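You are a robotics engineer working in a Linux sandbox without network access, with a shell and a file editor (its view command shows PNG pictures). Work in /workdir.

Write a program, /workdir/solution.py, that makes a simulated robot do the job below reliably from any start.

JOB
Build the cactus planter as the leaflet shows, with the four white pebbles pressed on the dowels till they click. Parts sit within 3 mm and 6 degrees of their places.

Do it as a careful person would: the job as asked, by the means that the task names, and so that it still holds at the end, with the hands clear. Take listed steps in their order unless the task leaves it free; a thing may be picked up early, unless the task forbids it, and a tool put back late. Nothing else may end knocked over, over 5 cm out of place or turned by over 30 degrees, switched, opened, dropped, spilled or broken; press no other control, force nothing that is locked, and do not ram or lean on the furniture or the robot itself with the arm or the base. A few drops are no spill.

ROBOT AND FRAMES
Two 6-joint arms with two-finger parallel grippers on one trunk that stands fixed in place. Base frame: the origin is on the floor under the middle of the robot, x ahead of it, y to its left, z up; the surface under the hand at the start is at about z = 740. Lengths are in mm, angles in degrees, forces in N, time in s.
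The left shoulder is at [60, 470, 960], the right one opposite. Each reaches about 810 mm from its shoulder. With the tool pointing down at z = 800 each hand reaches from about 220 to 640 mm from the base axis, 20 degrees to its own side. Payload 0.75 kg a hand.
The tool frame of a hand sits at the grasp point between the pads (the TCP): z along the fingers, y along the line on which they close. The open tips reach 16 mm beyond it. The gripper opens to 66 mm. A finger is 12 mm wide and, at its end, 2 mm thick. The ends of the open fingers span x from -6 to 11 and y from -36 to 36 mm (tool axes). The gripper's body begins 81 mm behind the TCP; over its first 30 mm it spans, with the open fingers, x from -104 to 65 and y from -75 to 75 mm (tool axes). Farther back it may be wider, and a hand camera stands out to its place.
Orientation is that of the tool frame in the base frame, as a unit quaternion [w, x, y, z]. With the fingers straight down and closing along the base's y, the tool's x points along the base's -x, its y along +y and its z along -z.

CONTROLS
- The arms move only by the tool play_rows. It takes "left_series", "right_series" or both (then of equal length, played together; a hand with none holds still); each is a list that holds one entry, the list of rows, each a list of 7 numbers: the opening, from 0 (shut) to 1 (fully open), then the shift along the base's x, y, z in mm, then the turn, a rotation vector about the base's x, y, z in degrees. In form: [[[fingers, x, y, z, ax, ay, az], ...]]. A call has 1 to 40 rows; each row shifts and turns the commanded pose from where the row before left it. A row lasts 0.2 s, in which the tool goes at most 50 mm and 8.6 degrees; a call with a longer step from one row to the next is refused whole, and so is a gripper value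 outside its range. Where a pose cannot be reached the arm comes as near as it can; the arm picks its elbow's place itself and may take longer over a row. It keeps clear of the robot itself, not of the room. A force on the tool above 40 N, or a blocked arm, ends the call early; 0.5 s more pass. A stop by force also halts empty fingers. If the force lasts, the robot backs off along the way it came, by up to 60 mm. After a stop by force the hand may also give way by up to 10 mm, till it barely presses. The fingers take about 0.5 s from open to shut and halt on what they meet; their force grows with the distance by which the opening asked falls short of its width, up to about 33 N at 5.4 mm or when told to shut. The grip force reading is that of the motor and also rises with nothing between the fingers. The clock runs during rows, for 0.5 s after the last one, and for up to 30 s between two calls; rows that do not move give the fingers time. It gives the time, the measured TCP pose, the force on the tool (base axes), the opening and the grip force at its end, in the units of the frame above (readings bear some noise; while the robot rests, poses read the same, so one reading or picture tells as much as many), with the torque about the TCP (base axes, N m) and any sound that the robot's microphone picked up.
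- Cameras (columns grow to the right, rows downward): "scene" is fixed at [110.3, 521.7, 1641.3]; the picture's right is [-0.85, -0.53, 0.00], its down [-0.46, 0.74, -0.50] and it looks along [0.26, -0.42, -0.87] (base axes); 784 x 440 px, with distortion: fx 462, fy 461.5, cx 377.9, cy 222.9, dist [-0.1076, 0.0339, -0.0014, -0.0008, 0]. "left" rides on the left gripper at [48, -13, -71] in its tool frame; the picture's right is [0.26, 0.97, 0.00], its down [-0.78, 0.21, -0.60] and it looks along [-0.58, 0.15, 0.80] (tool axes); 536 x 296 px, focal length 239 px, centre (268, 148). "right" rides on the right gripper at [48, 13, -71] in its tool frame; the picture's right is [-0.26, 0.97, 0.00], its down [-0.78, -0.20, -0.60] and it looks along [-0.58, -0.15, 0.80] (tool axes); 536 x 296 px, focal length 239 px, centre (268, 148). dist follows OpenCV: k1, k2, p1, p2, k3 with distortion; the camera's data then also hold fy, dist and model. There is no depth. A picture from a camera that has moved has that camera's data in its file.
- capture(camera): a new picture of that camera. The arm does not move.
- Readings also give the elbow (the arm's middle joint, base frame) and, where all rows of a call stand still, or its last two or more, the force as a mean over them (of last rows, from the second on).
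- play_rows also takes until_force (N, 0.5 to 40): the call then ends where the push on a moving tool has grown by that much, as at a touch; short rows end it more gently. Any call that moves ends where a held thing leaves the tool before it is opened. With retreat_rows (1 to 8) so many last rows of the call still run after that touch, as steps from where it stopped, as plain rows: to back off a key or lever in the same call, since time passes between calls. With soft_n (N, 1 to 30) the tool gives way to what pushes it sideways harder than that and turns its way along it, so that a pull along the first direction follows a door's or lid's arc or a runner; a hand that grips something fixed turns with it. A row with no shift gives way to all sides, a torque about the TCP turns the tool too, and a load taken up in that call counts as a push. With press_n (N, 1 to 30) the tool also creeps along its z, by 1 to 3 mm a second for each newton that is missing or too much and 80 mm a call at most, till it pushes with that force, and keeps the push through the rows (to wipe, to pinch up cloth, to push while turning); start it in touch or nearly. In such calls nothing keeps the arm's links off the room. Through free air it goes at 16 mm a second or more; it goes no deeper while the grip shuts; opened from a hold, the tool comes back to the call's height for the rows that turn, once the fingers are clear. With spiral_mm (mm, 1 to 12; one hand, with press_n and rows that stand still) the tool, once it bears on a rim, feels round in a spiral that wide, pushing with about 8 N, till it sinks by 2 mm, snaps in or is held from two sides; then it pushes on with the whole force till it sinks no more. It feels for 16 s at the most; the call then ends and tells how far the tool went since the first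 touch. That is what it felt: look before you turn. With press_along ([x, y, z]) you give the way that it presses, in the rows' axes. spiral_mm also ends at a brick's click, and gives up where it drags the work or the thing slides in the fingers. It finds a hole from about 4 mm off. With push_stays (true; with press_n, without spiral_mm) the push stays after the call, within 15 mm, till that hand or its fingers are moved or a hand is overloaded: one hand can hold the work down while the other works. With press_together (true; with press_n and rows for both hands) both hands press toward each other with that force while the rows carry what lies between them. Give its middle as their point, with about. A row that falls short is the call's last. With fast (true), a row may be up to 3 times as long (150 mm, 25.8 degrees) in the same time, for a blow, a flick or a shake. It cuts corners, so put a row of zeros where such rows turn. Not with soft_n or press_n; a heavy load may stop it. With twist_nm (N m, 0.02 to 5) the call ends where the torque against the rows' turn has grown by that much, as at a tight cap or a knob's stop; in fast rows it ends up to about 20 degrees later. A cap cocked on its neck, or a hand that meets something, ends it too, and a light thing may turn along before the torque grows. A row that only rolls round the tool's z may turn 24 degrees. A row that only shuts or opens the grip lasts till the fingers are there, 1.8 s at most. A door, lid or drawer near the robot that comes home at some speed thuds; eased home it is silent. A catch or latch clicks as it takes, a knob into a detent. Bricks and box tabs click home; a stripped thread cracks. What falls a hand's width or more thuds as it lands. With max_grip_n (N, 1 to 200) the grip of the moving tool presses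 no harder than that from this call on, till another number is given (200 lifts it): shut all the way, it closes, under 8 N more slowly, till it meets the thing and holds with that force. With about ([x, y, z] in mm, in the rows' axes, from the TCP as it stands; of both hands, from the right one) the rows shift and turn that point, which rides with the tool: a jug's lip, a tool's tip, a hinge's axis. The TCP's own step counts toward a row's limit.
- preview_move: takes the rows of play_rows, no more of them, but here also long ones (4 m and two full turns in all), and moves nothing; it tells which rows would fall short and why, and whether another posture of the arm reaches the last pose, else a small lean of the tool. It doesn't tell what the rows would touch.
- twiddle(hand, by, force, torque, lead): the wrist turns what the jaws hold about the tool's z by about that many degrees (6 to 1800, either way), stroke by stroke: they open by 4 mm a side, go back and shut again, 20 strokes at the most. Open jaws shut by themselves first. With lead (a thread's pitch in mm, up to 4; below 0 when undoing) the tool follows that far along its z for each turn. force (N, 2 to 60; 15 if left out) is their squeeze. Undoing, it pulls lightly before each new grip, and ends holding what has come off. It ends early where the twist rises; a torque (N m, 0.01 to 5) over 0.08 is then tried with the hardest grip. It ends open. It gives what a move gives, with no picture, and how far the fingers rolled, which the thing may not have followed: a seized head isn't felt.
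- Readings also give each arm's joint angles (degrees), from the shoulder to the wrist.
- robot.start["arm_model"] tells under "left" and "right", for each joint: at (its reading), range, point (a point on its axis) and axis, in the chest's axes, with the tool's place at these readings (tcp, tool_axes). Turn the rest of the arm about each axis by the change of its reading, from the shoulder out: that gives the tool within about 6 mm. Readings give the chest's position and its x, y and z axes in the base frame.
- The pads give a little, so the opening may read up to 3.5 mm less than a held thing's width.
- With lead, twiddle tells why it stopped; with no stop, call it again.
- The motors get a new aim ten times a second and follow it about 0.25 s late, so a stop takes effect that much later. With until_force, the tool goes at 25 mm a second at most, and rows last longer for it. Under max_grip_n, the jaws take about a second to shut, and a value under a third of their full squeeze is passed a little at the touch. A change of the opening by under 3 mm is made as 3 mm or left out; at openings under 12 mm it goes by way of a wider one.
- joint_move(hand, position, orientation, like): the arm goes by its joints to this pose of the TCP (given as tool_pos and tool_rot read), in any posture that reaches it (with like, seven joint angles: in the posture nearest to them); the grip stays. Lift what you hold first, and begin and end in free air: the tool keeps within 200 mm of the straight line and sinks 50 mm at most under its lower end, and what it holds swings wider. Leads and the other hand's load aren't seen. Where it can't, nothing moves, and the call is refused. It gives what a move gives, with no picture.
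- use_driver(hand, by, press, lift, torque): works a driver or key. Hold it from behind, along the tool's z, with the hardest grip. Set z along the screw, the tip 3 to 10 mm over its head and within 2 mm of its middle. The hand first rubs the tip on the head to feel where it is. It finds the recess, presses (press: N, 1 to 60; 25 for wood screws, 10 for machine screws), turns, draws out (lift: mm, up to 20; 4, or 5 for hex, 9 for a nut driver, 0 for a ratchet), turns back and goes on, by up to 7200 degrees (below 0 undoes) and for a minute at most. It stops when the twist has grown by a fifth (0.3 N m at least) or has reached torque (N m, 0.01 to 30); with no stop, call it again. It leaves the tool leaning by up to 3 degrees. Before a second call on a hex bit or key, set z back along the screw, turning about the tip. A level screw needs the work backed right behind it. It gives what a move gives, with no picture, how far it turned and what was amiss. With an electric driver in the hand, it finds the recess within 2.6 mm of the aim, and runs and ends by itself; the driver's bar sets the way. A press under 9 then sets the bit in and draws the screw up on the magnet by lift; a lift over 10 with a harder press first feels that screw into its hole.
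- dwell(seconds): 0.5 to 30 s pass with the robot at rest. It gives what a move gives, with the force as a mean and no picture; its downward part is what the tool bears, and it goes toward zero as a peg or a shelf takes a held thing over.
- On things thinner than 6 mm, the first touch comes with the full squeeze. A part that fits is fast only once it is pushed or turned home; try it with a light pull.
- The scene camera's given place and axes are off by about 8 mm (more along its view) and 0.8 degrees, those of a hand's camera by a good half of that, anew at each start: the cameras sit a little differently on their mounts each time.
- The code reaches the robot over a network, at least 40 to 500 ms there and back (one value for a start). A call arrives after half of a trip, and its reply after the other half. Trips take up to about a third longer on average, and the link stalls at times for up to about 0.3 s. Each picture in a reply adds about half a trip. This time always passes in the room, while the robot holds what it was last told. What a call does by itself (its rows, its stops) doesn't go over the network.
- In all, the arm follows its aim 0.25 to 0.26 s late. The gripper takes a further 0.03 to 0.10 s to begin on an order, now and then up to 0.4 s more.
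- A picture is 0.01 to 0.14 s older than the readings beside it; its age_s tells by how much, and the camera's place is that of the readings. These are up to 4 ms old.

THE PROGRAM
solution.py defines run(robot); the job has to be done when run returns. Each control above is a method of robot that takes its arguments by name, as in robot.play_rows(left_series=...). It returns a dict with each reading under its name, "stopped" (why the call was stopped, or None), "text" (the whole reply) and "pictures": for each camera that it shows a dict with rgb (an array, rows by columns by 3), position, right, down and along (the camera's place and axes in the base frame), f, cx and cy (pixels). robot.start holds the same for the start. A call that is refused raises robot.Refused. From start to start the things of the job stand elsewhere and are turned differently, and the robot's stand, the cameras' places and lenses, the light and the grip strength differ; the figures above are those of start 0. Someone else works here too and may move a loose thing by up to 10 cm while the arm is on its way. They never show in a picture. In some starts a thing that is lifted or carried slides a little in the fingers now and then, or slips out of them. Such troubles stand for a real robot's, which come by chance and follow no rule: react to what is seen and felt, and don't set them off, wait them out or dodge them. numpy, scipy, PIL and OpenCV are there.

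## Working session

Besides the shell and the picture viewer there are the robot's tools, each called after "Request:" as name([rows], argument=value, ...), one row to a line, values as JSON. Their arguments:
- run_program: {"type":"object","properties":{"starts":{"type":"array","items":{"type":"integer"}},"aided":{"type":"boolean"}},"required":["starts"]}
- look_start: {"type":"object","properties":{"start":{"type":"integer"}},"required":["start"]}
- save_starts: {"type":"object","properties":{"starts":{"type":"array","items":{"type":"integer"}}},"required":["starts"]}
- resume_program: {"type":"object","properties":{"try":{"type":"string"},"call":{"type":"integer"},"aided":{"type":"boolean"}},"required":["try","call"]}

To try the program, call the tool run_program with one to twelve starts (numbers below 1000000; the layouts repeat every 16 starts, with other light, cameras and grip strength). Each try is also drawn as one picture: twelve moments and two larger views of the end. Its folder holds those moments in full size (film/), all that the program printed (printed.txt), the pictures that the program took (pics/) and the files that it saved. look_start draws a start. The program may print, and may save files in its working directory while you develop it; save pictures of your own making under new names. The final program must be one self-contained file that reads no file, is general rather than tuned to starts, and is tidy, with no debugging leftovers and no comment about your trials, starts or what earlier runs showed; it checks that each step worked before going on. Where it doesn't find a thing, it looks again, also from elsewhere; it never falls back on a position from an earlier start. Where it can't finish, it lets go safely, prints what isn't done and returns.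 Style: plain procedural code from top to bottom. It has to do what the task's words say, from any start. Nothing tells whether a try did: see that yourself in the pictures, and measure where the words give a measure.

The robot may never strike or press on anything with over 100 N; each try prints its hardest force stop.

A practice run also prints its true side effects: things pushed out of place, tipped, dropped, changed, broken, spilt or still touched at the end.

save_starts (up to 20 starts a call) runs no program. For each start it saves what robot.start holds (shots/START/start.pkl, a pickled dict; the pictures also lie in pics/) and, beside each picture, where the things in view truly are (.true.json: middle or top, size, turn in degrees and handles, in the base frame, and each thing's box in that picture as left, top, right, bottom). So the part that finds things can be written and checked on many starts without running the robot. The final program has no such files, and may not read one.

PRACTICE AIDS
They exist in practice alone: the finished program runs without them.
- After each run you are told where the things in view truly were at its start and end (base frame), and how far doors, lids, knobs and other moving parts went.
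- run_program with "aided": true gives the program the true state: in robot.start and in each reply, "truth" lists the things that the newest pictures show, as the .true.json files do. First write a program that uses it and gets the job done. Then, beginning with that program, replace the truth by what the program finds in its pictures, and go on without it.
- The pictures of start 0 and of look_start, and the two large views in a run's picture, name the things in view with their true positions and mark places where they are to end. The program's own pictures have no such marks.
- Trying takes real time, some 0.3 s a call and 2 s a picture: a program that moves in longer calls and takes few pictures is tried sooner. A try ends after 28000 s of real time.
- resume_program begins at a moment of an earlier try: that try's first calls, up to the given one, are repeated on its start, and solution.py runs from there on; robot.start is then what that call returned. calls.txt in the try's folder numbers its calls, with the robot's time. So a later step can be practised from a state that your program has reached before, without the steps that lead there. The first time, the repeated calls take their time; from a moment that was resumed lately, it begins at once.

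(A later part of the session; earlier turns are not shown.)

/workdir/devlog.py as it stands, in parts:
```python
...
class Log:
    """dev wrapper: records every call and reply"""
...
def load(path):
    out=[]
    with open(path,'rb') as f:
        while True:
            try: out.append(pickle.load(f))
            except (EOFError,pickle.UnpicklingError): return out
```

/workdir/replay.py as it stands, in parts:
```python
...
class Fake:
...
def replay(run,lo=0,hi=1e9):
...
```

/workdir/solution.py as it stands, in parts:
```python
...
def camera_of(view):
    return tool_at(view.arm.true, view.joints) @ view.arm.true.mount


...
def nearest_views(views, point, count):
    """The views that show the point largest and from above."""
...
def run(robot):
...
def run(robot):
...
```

```bash
cd /workdir && cat src/p7*.py src/p9*.py
```

```text
# ---------------------------------------------------------------- getting about and looking

SURVEY = DEG * np.array([
    [-10, 10, 102, 26, 97, -10], [13, 3, 94, 10, 104, 0], [15, 26, 83, -1, 100, 46], [-22, 20, 84, 44, 71, 105],
    [-12, 8, 87, 36, 66, 134], [30, 35, 43, 31, 109, 47], [44, 33, 54, 35, 84, 59], [43, 45, 54, 33, 48, 38],
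    [67, 20, 64, 1, 96, 48], [66, 28, 82, -39, 78, -116], [34, 34, 72, -34, 60, -140], [55, 35, 58, -28, 63, -111],
    [37, 49, 30, -10, 82, -149], [-8, 22, 75, -8, 86, -111]])


def raised(pose, height):
    return shift(z=height) @ pose


def hand_points(arm):
    """Points on the hand and on what it holds, in the tool frame."""
    points = [BODY_POINTS, finger_points(arm.opening), finger_points(arm.order)]
    if arm.held:
        points += [apply(arm.held.pose, piece.points[::3]) for piece in SHAPES[arm.held.kind]]
    return np.vstack(points)


def route(world, arm, joints):
    """Joint waypoints to there that keep the hand and its load over everything: up, across and down."""
    heights, points = widened(height_map(world, [arm.held]), 4), hand_points(arm)
    start, end = tool_at(arm.true, np.array([arm.joints, joints]))
    rises = np.maximum(14 - headroom(heights, np.array([start, end]), points), 0)
    for extra in range(0, 200, 15):
        level = min(start[2, 3] + rises[0], end[2, 3] + rises[1]) + extra
        up, down = (raised(tool, max(rise, level - tool[2, 3])) for tool, rise in zip((start, end), rises))
        first, last = line(arm, start, up), line(arm, end, down)
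        across = tool_at(arm.true, densely([first[-1], last[-1]], 50))
        if (headroom(heights, across, points) > 12).all():
            break
    return [*first, *last[::-1], joints]


def travel(world, arm, joints):
    for other in world.arms.values():
        if other is not arm and length(other.joints - PARKED) > 10 * DEG:
            glide(world, other, route(world, other, PARKED))
    glide(world, arm, route(world, arm, joints), pace=28.0 if arm.held else 36.0)


def travel_to(world, arm, tool):
    travel(world, arm, np.clip(joints_for(arm.true, tool), JOINT_LOW, JOINT_HIGH))


def snap(world, arm):
    view = new_view(arm, world.robot.capture(camera=arm.hand)["pictures"][arm.hand])
    arm.joints = view.joints
    return view


def look(world, arm):
    view = snap(world, arm)
    mask_fingers(view)
    paint(view)
    return view


BASE_DOUBT = doubts(3, 0.2, 0.05, 1.5)
SEATED_DOUBT = doubts(0.5, 0.2, 0.1, 0.3)


def assembly(world):
    """The base and all parts on it, each with its doubt."""
    return [(world.base, BASE_DOUBT)] + [(thing, SEATED_DOUBT) for thing in riders(world, world.base)]


def refit(world, views, doubted, slack):
    """Fits things that may have shifted by slack mm; returns the share of their outline that was found."""
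    for thing, doubt in doubted:
        loosen(world, thing, doubt)
    things = [thing for thing, _ in doubted]
    scale = max(view.focus / length(camera_of(view)[:3, 3] - pose_of(things[0])[:3, 3]) for view in views)
    reaches = [reach for reach in slack * scale * 0.6 ** np.arange(5) if reach > 4]
    before = [thing.pose for thing in things] #dev
    adjust(world, views, things, reaches + [3.9, 3, 2])
    for b, t in zip(before, things): say("  fit", world.robot and world.robot.n, t.kind, list(support(world, views, [t])), step_of(inverse(b) @ t.pose) / ([DEG] * 3 + [1] * 3)) if t is things[0] or t is world.base else 0 #dev
    return support(world, views, things)[1]


def vantage(world, arm, turns, point, column=0.0, turn_costs=0.0):
    """The best tool pose, turned in one of these ways, whose camera shows the point in this column above the fingers.

    Its cost is returned too."""
    turns = turns.reshape(-1, 1, 4, 4)
    rays = (turns @ arm.true.mount)[..., :3, :3] @ [column, -0.3, 1]
    distances = np.arange(130, 260, 20)
    tools = np.repeat(turns, len(distances), 1)
    tools[..., :3, 3] = point - rays * distances[:, None] - turns[..., :3, :3] @ arm.true.mount[:3, 3]
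    costs = (np.reshape(turn_costs, (-1, 1)) + (distances - 130) / 40).ravel()
    tools = tools.reshape(-1, 4, 4)
    room = headroom(widened(height_map(world, [arm.held]), 4), tools, hand_points(arm))
    tools[:, 2, 3] += np.maximum(16 - room, 0)
    costs = costs + 20 * ramp(room, 16, -50) + np.minimum(strain(arm, tools), 12)
    return tools[costs.argmin()], costs.min()


def look_around(world, point):
    """Close views of the point from three sides, by the arm that is better placed for them."""
    tilts = np.array([[a, b] for a in (-30, -15, 0, 15, 30) for b in (-25, 0, 25)]) * DEG
    turns = turn(1, tilts[:, 0]) @ turn(0, tilts[:, 1]) @ TOOL_DOWN
    plans = []
    for arm in world.arms.values():
        out = point - arm.true.shoulder[:3, 3]
        stops = [vantage(world, arm, turn(2, np.arctan2(out[1], out[0]) + spin * DEG) @ turns, point, 0,
                         4 * (tilts**2).sum(1)) for spin in (-80, 0, 80)]
        plans.append((sum(cost for _, cost in stops) + 2 * (length(arm.joints - PARKED) < 10 * DEG), arm, stops))
    _, arm, stops = min(plans, key=lambda plan: plan[0])
    arm.order = FULL_OPENING
    views = []
    for tool, _ in sorted(stops, key=lambda stop: joints_for(arm.true, stop[0])[5] * np.sign(-arm.joints[5])):
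        travel_to(world, arm, tool)
        views.append(look(world, arm))
    return views


def around(point, reach):
    return point[0] - reach, point[0] + reach, point[1] - reach, point[1] + reach


def find_base(world, views, region):
    """Finds the base anew, with all that is on it; its ends keep their names."""
    base, before = world.base, world.base.pose
    for point, yaw in candidates(world, views, "base", region, 3):
        if recognise(world, views, base, point, yaw + np.pi * (np.cos(yaw - yaw_of(before)) < 0)) > FOUND:
            adjust(world, views, [base] + riders(world, base), [3, 2])
            return
    base.pose = before
    raise Trouble("the base is not to be seen")


def study(world, thing):
    """Looks from nearby how a loose part lies, or where it has gone; returns the part as it is now known."""
    for _ in range(2):
        point = thing.pose[:3, 3]
        views = look_around(world, point)
        if recognise(world, views, thing, point, yaw_of(thing.pose)) > FOUND and not overlaps(world, thing):
            if length(thing.pose[:2, 3] - point[:2]) < 20:
                return thing
            continue
        forget(world, thing)
        lacking = missing(world, thing.kind)
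        discover(world, views, thing.kind, around(point, 130))
        if missing(world, thing.kind) == lacking:
            break
        thing = world.things[-1]
    raise Trouble(f"the {thing.kind} is not where it was")


def survey(world):
    """Looks the whole table over, from other places each time, and brings what is known of it up to date."""
    views = []
    for arm in world.arms.values():
        for joints in SURVEY:
            glide(world, arm, [joints + world.dice.uniform(-6, 6, 6) * [1, 0, 0, 1, 0, 2] * DEG * (world.surveys > 0)])
            views.append(snap(world, arm))
        glide(world, arm, [PARKED])
    world.surveys += 1
    if world.base is None:
        calibrate(world, views)
    else:
        for view in views:
            mask_fingers(view)
            paint(view)
        if refit(world, nearest_views(views, world.base.pose[:3, 3], 10), assembly(world), 8) < 0.55:
            find_base(world, views, WHOLE_TABLE)
        for thing in loose_parts(world):
            forget(world, thing)
    doubted = [seat for seat in world.seats if seat.thing and not is_there(world, views, seat.thing)]
    for seat in doubted:
        forget(world, seat.thing)
    for kind in KIT:
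        if kind == "pebble":
            map_clutter(world, views)
        discover(world, views, kind)
    for seat in doubted:
        if missing(world, seat.kind):
            seat.thing = add_thing(world, seat.kind, seat.thing.pose, SEATED_DOUBT)
            seat.thing.holder = world.base
        else:
            seat.thing = None
    if loose_parts(world):
        adjust(world, views, loose_parts(world), [3, 2])
    say("survey", world.robot.n, "doubted", str([seat.kind for seat in doubted]), "missing", str([kind for kind in KIT if missing(world, kind)])) #dev


def is_there(world, views, thing):
    seen, share = support(world, nearest_views(views, pose_of(thing)[:3, 3], 8), [thing])
    say("  there", thing.kind, seen, share) #dev
    return seen < 150 or share > 0.4


# ---------------------------------------------------------------- the job

def drag(world, way):
    """Slides the base over the table by the dowel in the hand, and looks where it has got to."""
    arm, base = way.arm, world.base
    hold = inverse(base.pose) @ tool_of(arm)
    tools = np.array([raised(between(base.pose, way.goal, share), -1.5) @ hold for share in np.linspace(0, 1, 13)[1:]])
    glide(world, arm, np.clip(joints_for(arm.true, tools), JOINT_LOW, JOINT_HIGH), 8)
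    base.pose = way.goal
    let_go(world, arm)
    find_base(world, look_around(world, base.pose[:3, 3]), around(base.pose[:3, 3], 150))
    say("dragged", step_of(inverse(way.goal) @ base.pose) / ([DEG] * 3 + [1] * 3)) #dev


def bring_base(world):
    """Drags the base to where the arms reach all of its seats, after clearing its way."""
    for _ in range(8):
        sites, costs = ranked_sites(world)
        sites = sites[costs < costs[-1] - 1][:12]
        site = next((site for site in sites if np.isfinite(best_way(world, world.base, site[None], np.zeros(1)).cost)), None)
        if site is None:
            return
        blocking = [thing for thing in loose_parts(world) if in_the_way(world, thing, site[None])[0]]
        say("site", site[:2, 3], yaw_of(site) / DEG, costs[0], "stay", costs[-1], str([thing.kind for thing in blocking])) #dev
        if blocking:
            move_part(world, study(world, blocking[0]), site)
        else:
            drag(world, take(world, world.base, (site[None], np.zeros(1))))


def fill(world, seats):
    """Takes the handiest loose part one step on toward one of these seats."""
    options = []
    for thing in loose_parts(world):
        own = [seat for seat in seats if seat.kind == thing.kind]
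        if own:
            goals = goals_at(thing.kind, [world.base.pose @ seat.pose for seat in own])
            options.append((min(best_way(world, thing, *goals).cost, 30), thing, goals, own))
    if not options:
        raise Trouble(f"a {seats[0].kind} is not to be seen")
    _, thing, goals, own = min(options, key=lambda option: option[0])
    if thing.kind in (*CACTI, "pebble"):
        thing = study(world, thing)
    if best_way(world, thing, *goals).cost > 20 or thing.kind == "pebble" and not proper(thing):
        move_part(world, thing, world.base.pose)
        return
    way = take(world, thing, goals)
    fit_in(world, way.arm, min(own, key=lambda seat: length((world.base.pose @ seat.pose - way.goal)[:3, 3])), way.goal)
    if way.arm.held:
        set_aside(world, way.arm)


def park(world):
    """Empties both hands and takes them out of the way."""
    for arm in world.arms.values():
        if arm.held and (arm.held is world.base or arm.opening < 3):
            if arm.held is not world.base:
                forget(world, arm.held)
            let_go(world, arm)
        if arm.held:
            rise(world, arm, 30)
            set_aside(world, arm)
    for arm in sorted(world.arms.values(), key=lambda arm: -length(arm.joints - PARKED)):
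        glide(world, arm, route(world, arm, PARKED))
        set_opening(world, arm, FULL_OPENING)


def undone(world):
    return [seat for seat in world.seats if seat.thing is None or seat.presses]


def build(world):
    """Goes on with the leaflet's steps in their order."""
    for _ in range(45):
        world.robot.keep(world) #dev
        seats = undone(world)
        if not seats:
            return
        seats = [seat for seat in seats if seat.stage == seats[0].stage]
        if any(seat.thing for seat in seats):
            press_home(world, next(seat for seat in seats if seat.thing))
        else:
            fill(world, seats)


def run(robot):
    world = new_world(robot)
    for arm in world.arms.values():
        anchor(world, arm, arm.joints - np.array([0, 5, 0, 0, 0, 0]) * DEG)
    for _ in range(12):
        try:
            park(world)
            survey(world)
            if not undone(world):
                print("The planter is built.")
                return
            if not riders(world, world.base):
                bring_base(world)
            build(world)
        except (Trouble, robot.Refused) as trouble:
            print(f"Looking again, since {trouble}.")
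    park(world)
    print("Not done:", ", ".join(seat.kind for seat in undone(world)))
```

```bash
cd /workdir && cat src/p8*.py; cat tail_dev.py devlog.py d.sh build.sh ed.py dragfit.py
```

```text
# ---------------------------------------------------------------- taking and putting

GRIP_DOUBT = np.r_[np.array([0.5, 0.7, 0.7]) * DEG, 0.6, 0.5, 0.5]
SLIP_DOUBT = np.r_[np.array([0.5, 6, 0.5]) * DEG, 3, 0.4, 3]
ENTRY = [50.0, 37.0, 24.0, 10.0, 39.0, STEM]  # how far above their seats the parts of each stage begin to enter
CLICK = 2.0  # how far a pebble is pressed to click
TIP = np.array([PAD_X, 0.0, 15.5])


def tie(world, thing, holder, doubt):
    """Gives the thing a new holder and leaves it where it is."""
    pose = pose_of(thing)
    thing.holder = holder
    thing.pose = inverse(holder_frame(thing)) @ pose
    loosen(world, thing, doubt)


def level_out(world, thing):
    """Sets a thing exactly level on its ground if that is how it lies; returns the doubt that suits it."""
    pose, kind = thing.pose, thing.kind
    level = flat_pose(*pose[:3, 3], yaw_of(pose)) @ turn(0, np.pi * (pose[2, 2] < 0))
    corners = apply(level, CORNERS[kind])
    highest = ground_under(world, corners[corners[:, 2] < corners[:, 2].min() + 1]).max()
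    if abs(pose[2, 2]) < np.cos(12 * DEG) or kind != "base" and ground_under(world, pose[:3, 3] + 3 * circle(8)).min() < highest:
        return doubts(4, 1, 3, 4)
    thing.pose = set_down(world, kind, level)
    return doubts(4, 0.2, 0.1, 4)


def align(world, arm, tool, point, slack):
    """Brings a point of the tool frame down to its place in fine steps, and within slack of it sideways."""
    for _ in range(10):
        lack = miss(arm, tool, point)
        say("  align", lack[:3] / DEG, lack[3:]) #dev
        if lack[5] > -1.5 and length(lack[3:5]) + 50 * abs(lack[2]) < slack:
            break
        inch(world, arm, raised(tool, max(-lack[5] - 6, 0)), point)
        slack += 0.06


def lower(world, arm, tool, point, stride, wiggles=()):
    """Lowers the tool to its pose by strides, wiggling where it catches; returns how far above it the hand has stuck."""
    lag, gap, wiggles = 0, -miss(arm, tool, point)[5], list(wiggles)
    while gap > 1:
        step = min(max(gap, 2.5), stride) * (lag < stride + 1)
        if step:
            inch(world, arm, raised(tool, gap - step), point, int(step / 3) + 1)
        elif wiggles and gap > 2.5:
            say("  wiggle", gap, miss(arm, tool, point)[3:]) #dev
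            wiggle(world, arm, point, wiggles.pop(0))
        else:
            break
        before, gap = gap, -miss(arm, tool, point)[5]
        lag = max(lag + step - 1.5 * max(before - gap, 0), 0)
        say("  lower", miss(arm, tool, point)[:3] / DEG, miss(arm, tool, point)[3:], "lag", lag) #dev
    return gap


def rise(world, arm, height):
    slide(world, arm, raised(tool_of(arm), height), 9)


def let_go(world, arm):
    arm.held = None
    set_opening(world, arm, arm.opening + 2 * SPARE + 2)
    rise(world, arm, 45)


def take(world, thing, goals):
    """Looks at the thing and grips it in the way that suits one of the goal poses best."""
    way = best_way(world, thing, *goals)
    for _ in range(3):
        if not np.isfinite(way.cost):
            break
        arm, planned = way.arm, way.tool
        arm.order = min(way.width + 2 * SPARE, FULL_OPENING)
        point = apply(thing.pose, way.point) if thing is not world.base else thing.pose[:3, 3]
        travel_to(world, arm, vantage(world, arm, way.tool, point)[0])
        say("take", thing.kind, arm.hand, "cost", way.cost) #dev
        if refit(world, [look(world, arm)], [(thing, level_out(world, thing))], 6) < 0.4:
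            raise Trouble(f"the {thing.kind} is not where it was")
        way = best_way(world, thing, *goals)
        if np.isfinite(way.cost) and way.arm is arm and length(step_of(inverse(planned) @ way.tool)[:3]) < 20 * DEG:
            break
    if not np.isfinite(way.cost):
        raise Trouble(f"the {thing.kind} is out of reach")
    arm = way.arm
    top = apply(thing.pose, CORNERS[thing.kind])[:, 2].max()
    travel_to(world, arm, raised(way.tool, top - way.tool[2, 3] + TIP_Z + 15))
    before = apply(thing.pose, way.point)
    refit(world, [look(world, arm)], [(thing, level_out(world, thing) * [1, 1, 0.4, 0.3, 0.3, 1])], 2)
    tool = shift(*(apply(thing.pose, way.point) - before)) @ way.tool
    slide(world, arm, raised(tool, 6), 7)
    align(world, arm, tool, [PAD_X, 0, 8], 2.5)
    set_opening(world, arm, 0)
    say(" grip", arm.opening, "of", way.width, "tilt", np.arcsin(-tool[2, 0]) / DEG, "joints", arm.joints / DEG) #dev
    if not -5 < arm.opening - way.width < 3:
        let_go(world, arm)
        raise Trouble(f"the {thing.kind} was not gripped")
    arm.held = thing
    if thing is world.base:
        return way
    view = look(world, arm)
    tie(world, thing, arm, GRIP_DOUBT)
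    point = apply(thing.pose, way.point)
    gripped = inverse(way.hold)
    pitch = step_of(thing.pose @ way.hold)[1]
    thing.pose = shift(point[0], 0, point[2]) @ turn(1, pitch) @ shift(*-apply(gripped, way.point)) @ gripped
    refit(world, [view], [(thing, GRIP_DOUBT)], 2)
    world.robot.report(world, "gripped", thing) #dev
    rise(world, arm, 35)
    check_hold(world, arm, look(world, arm))
    return way


def check_hold(world, arm, view):
    """Follows the held thing if the picture shows that it has slid in the fingers."""
    thing, saved = arm.held, snapshot(world)
    seen, before = support(world, [view], [thing])
    share = refit(world, [view], [(thing, SLIP_DOUBT)], 5)
    say("  hold", seen, before, share, "SLID" * bool(seen * (share - before) >= 30)) #dev
    if seen * (share - before) < 30:
        restore(world, saved)
    return share


def put_down(world, arm, goal):
    """Lays the held part down at the goal and looks how it has settled."""
    thing = arm.held
    travel_to(world, arm, raised(goal @ inverse(thing.pose), 30))
    check_hold(world, arm, look(world, arm))
    tool = goal @ inverse(thing.pose)
    slide(world, arm, raised(tool, 10), 7)
    lower(world, arm, tool, TIP, 4)
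    tie(world, thing, None, BASE_DOUBT)
    let_go(world, arm)
    study(world, thing)


def set_aside(world, arm):
    """Puts the held part down wherever that is easiest."""
    thing = arm.held
    poses, costs, turn_costs = free_places(world, thing, world.base.pose)
    best = np.argsort(costs)[:200]
    goals = goals_at(thing.kind, poses[best])[0]
    cost, _, number = best_ending(arm, height_map(world, [thing]), inverse(thing.pose)[None], np.zeros(1), arm.opening,
                                  goals, np.repeat((costs + turn_costs)[best], len(goals) // len(best)))
    put_down(world, arm, goals[number])


def move_part(world, thing, site):
    """Moves a loose part to where, and to lie as, it can be fitted once the base is at the site."""
    say("move part", thing.kind) #dev
    way = take(world, thing, stopovers(world, thing, site))
    put_down(world, way.arm, way.goal)


# ---------------------------------------------------------------- fitting the parts

def sight_seat(world, arm, seat, tool):
    """Looks at the seat from two sides with the hand turned as it will be there."""
    reach = max(abs(CORNERS[seat.kind][:, 0]).max() - 20, 0)
    ends = apply(world.base.pose @ seat.pose, [[side * reach, 0, ENTRY[seat.stage] - 20] for side in (-1, 1)])
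    pairs = [[vantage(world, arm, tool, end, column, columns[0] == columns[1]) for end, column in zip(ends, columns)]
             for columns in ((-0.5, 0.5), (0.5, -0.5), (0.5, 0.5), (-0.5, -0.5))]
    views = []
    for pose, _ in min(pairs, key=lambda pair: pair[0][1] + pair[1][1]):
        travel_to(world, arm, pose)
        views.append(look(world, arm))
    check_hold(world, arm, views[-1])
    if refit(world, views, assembly(world), 5) < 0.4:
        raise Trouble("the planter is not where it was")


def fit_in(world, arm, seat, goal):
    """Slides the held part into its seat and lets go; if it will not go in, it stays in the hand."""
    thing, base, entry = arm.held, world.base, ENTRY[seat.stage]
    turns = likenesses(thing.kind)[0]
    target = seat.pose @ turns[length((base.pose @ seat.pose @ turns - goal).reshape(-1, 16)).argmin()]
    foot = apply(inverse(target) @ seat.pose, [0, 0, CORNERS[thing.kind][:, 2].min()])
    rest = CLICK if thing.kind == "pebble" else -1

    def tool(height):
        return raised(base.pose @ target, height) @ inverse(thing.pose)

    for attempt in range(2 if thing.kind == "pebble" else 4):
        ends = np.array([tool(entry), tool(0)])
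        if not np.isfinite(strain(arm, ends)).all() or headroom(height_map(world, [thing]), ends, BODY_POINTS).min() < 0:
            say(" no way with this hold") #dev
            return
        sight_seat(world, arm, seat, tool(entry))
        travel_to(world, arm, tool(entry + 28))
        slide(world, arm, tool(entry + 12), 6)
        check_hold(world, arm, look(world, arm))
        point = apply(thing.pose, foot)
        align(world, arm, tool(entry + 5), point, 0.8)
        world.robot.report(world, "aligned", thing) #dev
        gap = lower(world, arm, tool(entry - 7), point, 3, (2.5, 4))
        say(" entry gap", gap, "joints", arm.joints / DEG) #dev
        if gap < 3.5:
            gap = lower(world, arm, tool(rest), point, 9 if entry > 20 else 4, (2.5, 4))
            check_hold(world, arm, look(world, arm))
            off = step_of(inverse(tool(rest)) @ tool_of(arm))
            say(" seat gap", gap, off[:3] / DEG, off[3:]) #dev
            if -miss(arm, tool(rest), apply(thing.pose, foot))[5] < 4:
                let_go(world, arm)
                thing.holder, thing.pose, seat.thing = base, target, thing
                seat.presses = 2 * (thing.kind == "pebble")
                refit(world, [look(world, arm)], assembly(world)[::-1], 3)
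                world.robot.report(world, "SEATED", thing) #dev
                return
        world.robot.report(world, "FAILED", thing) #dev
        rise(world, arm, tool(entry + 25)[2, 3] - tool_of(arm)[2, 3])
        check_hold(world, arm, look(world, arm))


def press_home(world, seat):
    """Presses a pebble down with the shut fingertips until it clicks."""
    top = apply(world.base.pose @ seat.pose, [0, 0, PEBBLE / 2 + CLICK])
    holds = turn(1, TILTS) @ TOOL_DOWN @ shift(*-TIP)
    goals = shift(*top + 6 * UP) @ turn(2, np.arange(24) * 15 * DEG)
    plans = []
    for arm in world.arms.values():
        detours = 0.3 * length(joints_for(arm.true, goals @ TOOL_DOWN) - arm.joints)
        plans.append((*best_ending(arm, height_map(world), holds, (TILTS / (20 * DEG)) ** 2, 0, goals, detours), arm))
    cost, i, j, arm = min(plans, key=lambda plan: plan[0])
    arm.order = 0
    travel_to(world, arm, vantage(world, arm, goals[j] @ holds[i], top)[0])
    refit(world, [look(world, arm)], assembly(world), 5)
    tool = shift(*apply(world.base.pose @ seat.pose, [0, 0, PEBBLE / 2 + CLICK]) - top - 6 * UP) @ goals[j] @ holds[i]
    travel_to(world, arm, raised(tool, 18))
    align(world, arm, raised(tool, 6), TIP, 1.5)
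    lower(world, arm, raised(tool, -8), TIP, 3)
    clicks, start = world.clicks, arm.aim
    say(" touch", miss(arm, tool, TIP)[3:], "tilt", TILTS[i] / DEG) #dev
    for _ in range(5):
        if world.clicks > clicks or arm.load > 30:
            break
        push(world, arm, TIP, 7)
        say(" push", miss(arm, tool, TIP)[3:], world.robot.last[arm.hand + "_ft_force"]) #dev
    play(world, arm, np.linspace(arm.aim, start, 4)[1:])
    rise(world, arm, 35)
    world.robot.report(world, "PRESSED", seat.thing) #dev
    seat.presses -= 1
    if world.clicks == clicks:
        raise Trouble("a pebble did not click")
    seat.presses = 0


def run(robot):
    import sys, pickle, os, time, traceback; sys.path.insert(0, '/workdir'); import devlog, json
    np.set_printoptions(precision=2, suppress=True, linewidth=200)
    robot = devlog.Log(robot, globals())
    opts = json.load(open('opts.json' if os.path.exists('opts.json') else '/workdir/v/opts.json')); json.dump(opts, open('opts.json', 'w'))
    if robot.start['time'] > 5:
        world = pickle.load(open(f'/workdir/runs/{opts["run"]}/state_{opts["call"]}.pkl', 'rb')); world.robot = robot; robot.n = opts['call']; fresh = False
        if len(world.seats) < 14: world.seats = leaflet()
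    else:
        world = new_world(robot); fresh = True
        for arm in world.arms.values():
            anchor(world, arm, arm.joints - np.array([0, 5, 0, 0, 0, 0]) * DEG)
    globals().update(opts.get('set', {}))
    if 'stages' in opts: globals()['undone'] = lambda world, f=undone: [s for s in f(world) if s.stage in opts['stages']]
    troubles = 0
    try:
        while troubles <= opts.get('troubles', 3):
            try:
                if fresh:
                    park(world); survey(world); robot.keep(world)
                    if not undone(world): print('built'); break
                fresh = True
                if not riders(world, world.base): bring_base(world)
                build(world)
                if not undone(world) and not opts.get('final', True): break
            except (Trouble, robot.Refused) as trouble:
                troubles += 1; say('TROUBLE', robot.n, str(trouble)); print('trouble', robot.n, str(trouble)[:90])
    except Exception:
        say(traceback.format_exc()); print(traceback.format_exc()[-400:])
    print('undone', len(undone(world)), 'cpu %.0f' % time.process_time())
import pickle, time, numpy as np
KIND={'planter base':'base','gravel bed':'bed','pebble finial':'pebble','round pebble cactus':'round cactus','tall pebble cactus':'tall cactus','flat pebble cactus':'flat cactus'}
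class Log:
    """dev wrapper: records every call and reply"""
    def __init__(s, robot, G=None):
        s.robot=robot; s.start=robot.start; s.Refused=robot.Refused; s.G=G
        s.f=open('log.pkl','wb'); s.n=0; s.t0=time.time(); s.time=0; s.put('start',{},robot.start)
    def put(s,name,kw,r):
        r=dict(r); r['pictures']={c:dict(p) for c,p in r.get('pictures',{}).items()}; s.last=r; s.time=r.get('time',s.time)
        pickle.dump((name,kw,r,time.time()-s.t0),s.f); s.f.flush()
    def keep(s,world):
        world.robot=None; pickle.dump(world,open(f'state_{s.n}.pkl','wb')); world.robot=s; s.G['say']('=== state',s.n,'t',s.time)
    def report(s,world,word,thing):
        G=s.G; T=s.last.get('truth',[]); P=G['pose_of'](thing); C=G['CORNERS'][thing.kind]; c=G['apply'](P,(C.min(0)+C.max(0))/2)
        own=[t for t in T if KIND.get(t['name'],t['name'])==thing.kind]; base=[t for t in T if t['name']=='planter base']
        if base: s.base=base[0]
        if not own or 'base' not in s.__dict__: return G['say'](' >',word,s.n,thing.kind)
        B=G['flat_pose'](*s.base['centre'][:2],748.5,s.base['yaw']*np.pi/180); W=world.base.pose
        if B[:2,0]@W[:2,0]<0: B=B@G['turn'](2,np.pi)
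        mine=G['apply'](np.linalg.inv(W),c); t=min(own,key=lambda t:np.linalg.norm(G['apply'](np.linalg.inv(B),t['centre'])-mine)); true=G['apply'](np.linalg.inv(B),t['centre'])
        G['say'](' >',word,s.n,thing.kind,'true-mine',(true-mine).round(1),'z',t['centre'][2],'tilt',t['tilt'],'/%.0f'%(G['lean_of'](P)*57.3),'dyaw %.0f'%((t['yaw']-(G['yaw_of'](P)+G['yaw_of'](B)-G['yaw_of'](W))*57.3+90)%180-90),'' if base else '(old base)')
    def __getattr__(s,name):
        def call(**kw):
            s.n+=1
            r=getattr(s.robot,name)(**kw); s.put(name,kw,r); return r
        return call
def load(path):
    out=[]
    with open(path,'rb') as f:
        while True:
            try: out.append(pickle.load(f))
            except (EOFError,pickle.UnpicklingError): return out
#!/bin/bash
# d.sh RUNGLOB [pattern] : short dev log
for r in /workdir/runs/$1; do echo "#### $(basename $r)"; if [ -n "$2" ]; then grep -E "$2" $r/dev.txt; else grep -v -e '  lower' -e '  align ' -e '  fit ' -e '  hold.*[0-9] $' $r/dev.txt; fi | sed -e 's/  */ /g' -e 's/\[ /[/g' -e 's/ \]/]/g' | cut -c1-170; done
#!/bin/bash
# build.sh -> planter.py ; build.sh final -> solution.py without #dev lines ; build.sh TAIL.py -> solution.py = planter.py + tail
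cd /workdir
cat src/p[0-9]*.py > planter.py
if [ "$1" = final ]; then grep -v '#dev$' planter.py > solution.py
elif [ -n "$1" ]; then cat planter.py "$1" > solution.py; fi
def sub(path, a, b, n=1):
    s=open('/workdir/src/'+path).read(); assert s.count(a)>=1, (path, a); open('/workdir/src/'+path,'w').write(s.replace(a,b) if n==0 else s.replace(a,b,n))
def cut(path, a, b, new):
    s=open('/workdir/src/'+path).read(); i=s.index(a); j=s.index(b,i) if b else len(s); open('/workdir/src/'+path,'w').write(s[:i]+new+s[j:])
P1,P2,P3,P4,P5,P6,P7,P8,P9='p1_geometry.py p2_shapes.py p3_motion.py p4_vision.py p5_find.py p6_plan.py p7_look.py p8_handle.py p9_job.py'.split()
from dev import *
D=[]
for run in sorted(glob.glob('runs/02[34]_*')):
    L=devlog.load(run+'/log.pkl'); B=None
    for i,(n,kw,r,t) in enumerate(L):
        b=[t for t in r.get('truth',[]) if t['name']=='planter base']
        if n=='play_rows' and B:
            h='left' if 'left_series' in kw else 'right'; rows=np.array(kw[h+'_series'][0])
            if 5<r[h+'_gripper_width']<9 and len(rows)>5 and rows[0,0]==0:
                nb=b or next(x for x in ([t for t in l[2].get('truth',[]) if t['name']=='planter base'] for l in L[i:]) if x)
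                p0=np.array(L[i-1][2][h+'_tool_pos'])[:2]; P=flat_pose(*B['centre'][:2],0,B['yaw']*DEG); k=length(apply(P,np.c_[DOWELS,np.zeros(4)])[:,:2]-p0).argmin()
                D.append((run[-7:],B,nb[0],k,rows))
        if b: B=b[0]
def sim(B,k,rows,rho,tau):
    yaw=B['yaw']*DEG
    for row in rows:
        u=row[1:3]; r=turn(2,yaw)[:2,:2]@DOWELS[k]; ws=row[6]*DEG+np.linspace(-.15,.15,601)
        v=u-ws[:,None]*np.array([-r[1],r[0]]); lever=(rho**2*ws-(r[0]*v[:,1]-r[1]*v[:,0]))/np.sqrt((v**2).sum(1)+rho**2*ws**2+1e-9)
        ok=abs(lever)<=tau+1; yaw+=ws[ok][abs(ws[ok]-row[6]*DEG).argmin()] if ok.any() else ws[abs(lever).argmin()]
    return yaw/DEG
best=[]
for rho in (50,60,70,80,95,110):
    print(rho,end=': ')
    for tau in (0,15,25,35,45,55):
        e=np.array([(sim(B,k,rows,rho,tau)-E['yaw']+180)%360-180 for _,B,E,k,rows in D]); print('%.1f'%np.sqrt((e**2).mean()),end=' '); best.append((np.sqrt((e**2).mean()),rho,tau))
    print()
_,rho,tau=min(best)
for n,B,E,k,rows in D: print(n,k,'move',rows[:,1:3].sum(0).round(),'hand spin %.0f'%rows[:,6].sum(),'got %.0f'%((E['yaw']-B['yaw']+180)%360-180),'sim %.0f free %.0f'%(sim(B,k,rows,rho,tau)-B['yaw'],sim(B,k,rows,rho,0)-B['yaw']))
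```

```bash
cd /workdir; cat t6.py; cat t.py; cat dev.py | head -80
```

```text
from closeups import *
for s in (58,59,54,48,51,53):
    w,C=closeups(f'020_start{s}')
    for t,vs in C:
        if t['name']!='pebble finial': continue
        th=min([th for th in w.things if th.kind=='pebble'],key=lambda th:length(th.pose[:2,3]-t['centre'][:2])); w.things=[x for x in w.things if x is not th]; point=th.pose[:3,3]; out=[]
        for views in (vs,vs[:1],vs[-1:]):
            saved=snapshot(w); scale=max(v.focus/length(camera_of(v)[:3,3]-point) for v in views); R=[]
            for rot,doubt in ways_to_lie('pebble',0)[0]:
                x=add_thing(w,'pebble',set_down(w,'pebble',shift(*point)@rot),doubt); adjust(w,views,[x],[7*scale,4.5*scale,3,2],learn=False); R.append(support(w,views,x)[1]); restore(w,saved)
            out.append('%.2f %.2f %.2f'%(R[0],R[1],max(R[2:])))
        print(s,t['tilt'],'survey %.0f'%(lean_of(th.pose)/DEG),len(vs),' | '.join(out)); w.things.append(th)
from dev import *
import layouts
def saved(s):
    world=new_world(SimpleNamespace(start=devlog.load(glob.glob(f'runs/00[78]_start{s}')[0]+'/log.pkl')[0][2]))
    arms,world.things,world.spread,world.clutter=pickle.load(open(f'v/w{s}.pkl','rb')); world.base=world.things[2]; world.seats=leaflet()
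    for h,a in world.arms.items(): a.joints=PARKED.copy(); a.true=arms[h].true; a.table_colour=arms[h].table_colour
    return world
if __name__=='__main__':
  ims=[]
  for s in range(32,48):
    world=saved(s); t0=time.time(); sites,costs=ranked_sites(world)
    clear=[t.kind for t in loose_parts(world) if in_the_way(world,t,sites[:1])[0]]
    print(s%16,'%.1f s'%(time.time()-t0),'stay %.1f best %.1f reach %.1f'%(costs[-1],costs[0],site_costs(world,sites[:1])[0]),clear)
    ims.append(layouts.top([(t.kind,t.pose) for t in world.things],str(s%16),extra=[('base',sites[0])]))
  save(ims,4)
import os
os.environ['OPENBLAS_NUM_THREADS']='1'
from planter import *
import devlog, plot, pickle, glob, time, json
np.set_printoptions(precision=2,suppress=True,linewidth=200)
KIND={'planter base':'base','gravel bed':'bed','pebble finial':'pebble','round pebble cactus':'round cactus','tall pebble cactus':'tall cactus','flat pebble cactus':'flat cactus'}
def truth_of(L):
    D={}
    for n,kw,r,t in L:
        for t in r.get('truth',[]):
            if 'yaw' in t and KIND.get(t['name'],t['name']) in SHAPES: D.setdefault((t['name'],tuple(t['centre'])),t)
    return list(D.values())
def true_pose(t):
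    k=KIND.get(t['name'],t['name']); C=CORNERS[k]
    z=t['foot_top_z'][0]-C[:,2].min()+2.6*(k=='base') if t['tilt']<1 else t['centre'][2]
    return k,flat_pose(*t['centre'][:2],z,t['yaw']*DEG)
def load(path):
    L=devlog.load(path+'/log.pkl'); world=new_world(SimpleNamespace(start=L[0][2])); views=[]
    for n,kw,r,t in L[1:]:
        if 'left_tool_pos' in r: note(world,r)
        for h,p in r['pictures'].items():
            if h in HANDS: views.append(new_view(world.arms[h],p))
    return world,views,truth_of(L)
def draw(world,view,things=None,z=2,reach=2,crop=None,gamma=1):
    things=things or world.things
    im=cv2.resize((255*(view.rgb[...,::-1]/255.)**gamma).astype(np.uint8),None,fx=z,fy=z,interpolation=cv2.INTER_CUBIC)
    e=find_edges(world,view,things,reach)
    for p,n,o,t in zip(e.pixels,e.normals,e.off,e.trust):
        a=((p+.5)*z-.5)*16; b=((p+n*o+.5)*z-.5)*16
        cv2.circle(im,tuple(a.astype(int)),int(10+2*z),(0,255,0) if t>0 and abs(o)<1 else (0,0,255) if t==0 else (255,0,255),-1,cv2.LINE_AA,4)
        if t>0: cv2.line(im,tuple(a.astype(int)),tuple(b.astype(int)),(255,0,255),1,cv2.LINE_AA,4)
    if crop is not None:
        c=(pixels_of(view,camera_of(view),crop[0])*z).astype(int); w=crop[1]; im=cv2.copyMakeBorder(im,w,w,w,w,0); c=np.clip(c,0,[536*z,296*z]); im=im[c[1]:c[1]+2*w,c[0]:c[0]+2*w]
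    return im
def save(ims,n,name='a',f=1):
    g=plot.grid(ims,n); cv2.imwrite(f'/workdir/v/{name}.png',g if f==1 else cv2.resize(g,None,fx=f,fy=f,interpolation=cv2.INTER_AREA))
def jac(build,q):
    L=arm_links(build,q); o=tool_at(build,q)[:3,3]
    return np.array([twists(l,o)[:,ax]*(1 if ax==1 else build.side) for l,ax in zip(L,(2,1,1,0,1,0))]).T
def fits(run):
    D=pickle.load(open(f'/workdir/runs/{run}/fits.pkl','rb')); return lambda n: pickle.loads(D[n])
def show(step): return step/([DEG]*3+[1]*3)
```

```bash
cd /workdir && cat replay.py closeups.py; ./d.sh '024_start42' 'recognise pebble|move part|TROUBLE| > ' | head -70
```

```text
"""python replay.py RUN: re-runs a logged try offline with its own solution.py and stores the state at every refit in RUN/fits.pkl"""
import os,sys,pickle,copy,importlib.util,tempfile
os.environ['OPENBLAS_NUM_THREADS']='1'
import devlog
class Fake:
    class Refused(Exception): pass
    def __init__(s,L): s.L=L; s.start=L[0][2]; s.n=0; s.i=0
    def __getattr__(s,name):
        def call(**kw):
            s.n+=1; s.i+=1
            if s.i>=len(s.L) or s.n>s.hi: raise EOFError
            assert s.L[s.i][0]==name,(s.i,name,s.L[s.i][0]); return s.L[s.i][2]
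        return call
def replay(run,lo=0,hi=1e9):
    path='/workdir/runs/'+run; L=devlog.load(path+'/log.pkl'); fake=Fake(L); fake.hi=hi
    spec=importlib.util.spec_from_file_location('old',path+'/solution.py'); m=importlib.util.module_from_spec(spec); spec.loader.exec_module(m)
    out=[]; real=m.refit
    def refit(world,views,*a,**k):
        robot,world.robot=world.robot,None
        out.append((robot.n,pickle.dumps((world,views,a,k)))) if lo<=robot.n<=hi else 0; world.robot=robot
        return real(world,views,*a,**k)
    m.refit=refit; devlog.Log.keep=lambda *a:0; devlog.Log.put=lambda s,n,k,r:setattr(s,'last',r); os.chdir(tempfile.mkdtemp()); print(os.getcwd())
    os.system(f'cp {path}/opts.json .')
    try: m.run(fake)
    except Exception as e: print('ended by',repr(e))
    pickle.dump(dict(out),open(path+'/fits.pkl','wb')); print([n for n,_ in out])
if __name__=='__main__': replay(sys.argv[1],*map(int,sys.argv[2:]))
from dev import *
def closeups(run):
    """world after survey, and list of (truth, [views])"""
    w=pickle.load(open(glob.glob(f'runs/{run}/state_*.pkl')[0],'rb')); L=devlog.load(f'runs/{run}/log.pkl'); out={}
    for n,kw,r,t in L[62:]:
        if 'left_tool_pos' in r: note(w,r)
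        for h,p in r['pictures'].items():
            v=new_view(w.arms[h],p); mask_fingers(v); paint(v); cam=camera_of(v)
            ts=[t for t in r['truth'] if 'pebble' in t['name'] or 'bed' in t['name']]
            t=min(ts,key=lambda t:length(pixels_of(v,cam,np.array(t['centre']))-[268,76]))
            out.setdefault((t['name'],tuple(t['centre'])),(t,[]))[1].append(v)
    return w,list(out.values())
def crop(v,c,half=34,z=4,gamma=1):
    p=pixels_of(v,camera_of(v),np.array(c,float))
    im=cv2.getRectSubPix(v.rgb[...,::-1].copy(),(2*half,2*half),tuple(p.astype(float)))
    return cv2.resize((255*(im/255.)**gamma).astype(np.uint8),None,fx=z,fy=z,interpolation=cv2.INTER_CUBIC)
if __name__=='__main__':
    ims=[]
    for s in (58,59,54,48):
        w,C=closeups(f'020_start{s}')
        for t,vs in C:
            if t['name']=='pebble finial' and (t['tilt']>3 or len(ims)%6<3):
                print(s,t)
                for v in (vs+vs+vs)[:3]: ims.append(crop(v,t['centre'],32,4))
    save(ims[:30],6)
#### 024_start42
 recognise pebble 0.79 [533.01 -144.37 750.82] 91.95
 recognise pebble 0.75 [433.14 -8.38 749.92] 0.01
 recognise pebble 0.64 [340.68 -69.27 749.81] 0.03
 recognise pebble 0.64 [626.16 -68.07 749.87] 0.02
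move part short slat
 > gripped 79 short slat true-mine [-0.1 1.3 1.] z 747.0 tilt 0 /0 dyaw 0 
 recognise pebble 0.85 [432.63 -8.38 749.99] 0.04
move part pebble
 > gripped 111 pebble true-mine [-0.9 0.8 0.3] z 750.0 tilt 0 /0 dyaw -2 
 recognise pebble 0.66 [349.91 -148.01 749.97] 0.01
 recognise pebble 0.82 [340.52 -69.58 749.93] 0.02
move part pebble
 > gripped 142 pebble true-mine [-0.4 0.8 0.3] z 750.0 tilt 0 /1 dyaw -11 
 recognise pebble 0.81 [405.3 -175.59 757.95] 0.02
 recognise pebble 0.82 [405.74 -175.19 757.98] 0.02
 > gripped 206 pebble true-mine [0.2 0.3 -0.4] z 758.0 tilt 1 /1 dyaw 42 
 > aligned 217 pebble true-mine [0.7 0.1 -0.7] z 820.0 tilt 1 /1 dyaw 42 
 > SEATED 227 pebble true-mine [-0.1 0.3 2.] z 809.0 tilt 0 /0 dyaw 41 
 > PRESSED 240 pebble true-mine [-0.1 0.2 -0.] z 807.0 tilt 0 /0 dyaw 41 
 recognise pebble 0.7 [350.16 -147.75 749.97] 0.02
 > gripped 256 pebble true-mine [0.1 0.9 -0.1] z 750.0 tilt 0 /1 dyaw -83 
 > aligned 270 pebble true-mine [0.3 0.7 -0.5] z 820.0 tilt 1 /1 dyaw -83 
 > SEATED 279 pebble true-mine [-0.5 -0.5 2.] z 809.0 tilt 0 /0 dyaw -83 
 > PRESSED 293 pebble true-mine [-0.6 -0.3 0.] z 807.0 tilt 0 /0 dyaw -83 
 recognise pebble 0.51 [626. -68.04 749.8] 0.02
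 > gripped 308 pebble true-mine [-3. 1.5 0.6] z 750.0 tilt 1 /1 dyaw -40 
 > aligned 321 pebble true-mine [0.1 1.7 0.] z 820.0 tilt 5 /1 dyaw -40 
 > SEATED 332 pebble true-mine [-0.8 0.4 2.] z 809.0 tilt 0 /0 dyaw -40 
 > PRESSED 348 pebble true-mine [-0.7 -0.7 -0.] z 807.0 tilt 0 /0 dyaw -40 
 recognise pebble 0.74 [532.15 -144.77 751.39] 91.36
move part pebble
 > gripped 365 pebble true-mine [-1.4 -0.4 1.4] z 753.0 tilt 91 /96 dyaw -4 
 recognise pebble 0.76 [413.02 -263. 759.2] 92.88
 recognise pebble 0.76 [412.85 -263.1 759.32] 93.41
move part pebble
 > gripped 396 pebble true-mine [-0.6 0.5 -0.4] z 759.0 tilt 90 /98 dyaw -0 
 recognise pebble 0.73 [402.49 -254.68 759.39] 92.15
 recognise pebble 0.73 [402.66 -254.62 759.41] 93.13
move part pebble
 > gripped 428 pebble true-mine [-1.4 -0.2 -0.5] z 759.0 tilt 90 /92 dyaw 2 
 recognise pebble 0.79 [402.18 -231.79 757.94] 179.93
 recognise pebble 0.81 [402.28 -231.87 757.96] 179.89
move part pebble
 > gripped 460 pebble true-mine [-0.6 0.2 0.1] z 758.0 tilt 179 /179 dyaw 53 
 recognise pebble 0.65 [347.82 -448.74 750.93] 92.73
 recognise pebble 0.64 [347.88 -448.78 750.82] 89.56
move part pebble
 > gripped 492 pebble true-mine [-1.4 0.6 1.] z 752.0 tilt 90 /91 dyaw 2 
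 recognise pebble 0.74 [310.15 64.95 749.84] 179.89
 recognise pebble 0.76 [309.93 65.18 749.97] 179.92
move part pebble
 > gripped 524 pebble true-mine [-0.4 1. 0.3] z 750.0 tilt 180 /180 dyaw 88 
 recognise pebble 0.66 [348.73 433.67 751.94] 89.99
 recognise pebble 0.75 [349.14 433.81 751.83] 89.23
move part pebble
 > gripped 554 pebble true-mine [1.4 -1.1 -0.2] z 751.0 tilt 90 /89 dyaw -2 
 recognise pebble 0.71 [316.67 423.87 750.] 179.91
 recognise pebble 0.69 [316.69 423.83 750.02] 179.89
move part pebble
 > gripped 584 pebble true-mine [2.6 -0.6 0.5] z 750.0 tilt 179 /180 dyaw -27 
 recognise pebble 0.73 [341.12 433.27 751.62] 90.32
 recognise pebble 0.69 [341.16 433.34 751.55] 89.87
move part pebble
 > gripped 615 pebble true-mine [3. 0. 0.] z 751.0 tilt 90 /87 dyaw 0 
 recognise pebble 0.64 [341. 444.07 750.04] 0.03
 recognise pebble 0.66 [341.36 444.18 750.03] 0.01
 > gripped 649 pebble true-mine [1.8 -0.6 0.2] z 750.0 tilt 1 /0 dyaw -19 
 > aligned 661 pebble true-mine [-0.8 -0.4 1.] z 821.0 tilt 1 /1 dyaw -19 
 > SEATED 670 pebble true-mine [-0.8 -1.2 1.9] z 809.0 tilt 0 /0 dyaw -19 
```

```bash
cd /workdir && cat > t8.py <<'E'
from closeups import *
import replay, importlib.util, tempfile, sys
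# collect (views, pose) at each pebble recognise in a run
def collect(run):
    path='/workdir/runs/'+run; L=devlog.load(path+'/log.pkl'); fake=replay.Fake(L); fake.hi=1e9
    spec=importlib.util.spec_from_file_location('old',path+'/solution.py'); m=importlib.util.module_from_spec(spec); spec.loader.exec_module(m)
    out=[]; real=m.recognise
    def rec(world,views,thing,point,yaw):
        s=real(world,views,thing,point,yaw)
        if thing.kind=='pebble' and s>.5:
            vs=m.nearest_views(views,point,6)
            out.append((world.robot.n,thing.pose.copy(),[(v.rgb,m.camera_of(v),v.focus,v.middle,v.clear>0.5) for v in vs]))
        return s
    m.recognise=rec; devlog.Log.keep=lambda *a:0; devlog.Log.put=lambda s,n,k,r:setattr(s,'last',r); os.chdir(tempfile.mkdtemp()); os.system(f'cp {path}/opts.json .')
    try: m.run(fake)
    except Exception as e: print('ended by',repr(e))
    pickle.dump(out,open(f'/workdir/v/peb_{run}.pkl','wb')); print(len(out))
collect(sys.argv[1])
E
ls runs | grep -E '^02[34]'; (python t8.py 024_start42 & python t8.py 024_start43; wait)
```

```text
023_start36
024_start35
024_start38
024_start40
024_start42
024_start43
024_start46
trouble 234 the pebble is not where it was
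trouble 462 a pebble did not click
undone 1 cpu 65
15
undone 0 cpu 100
30
```

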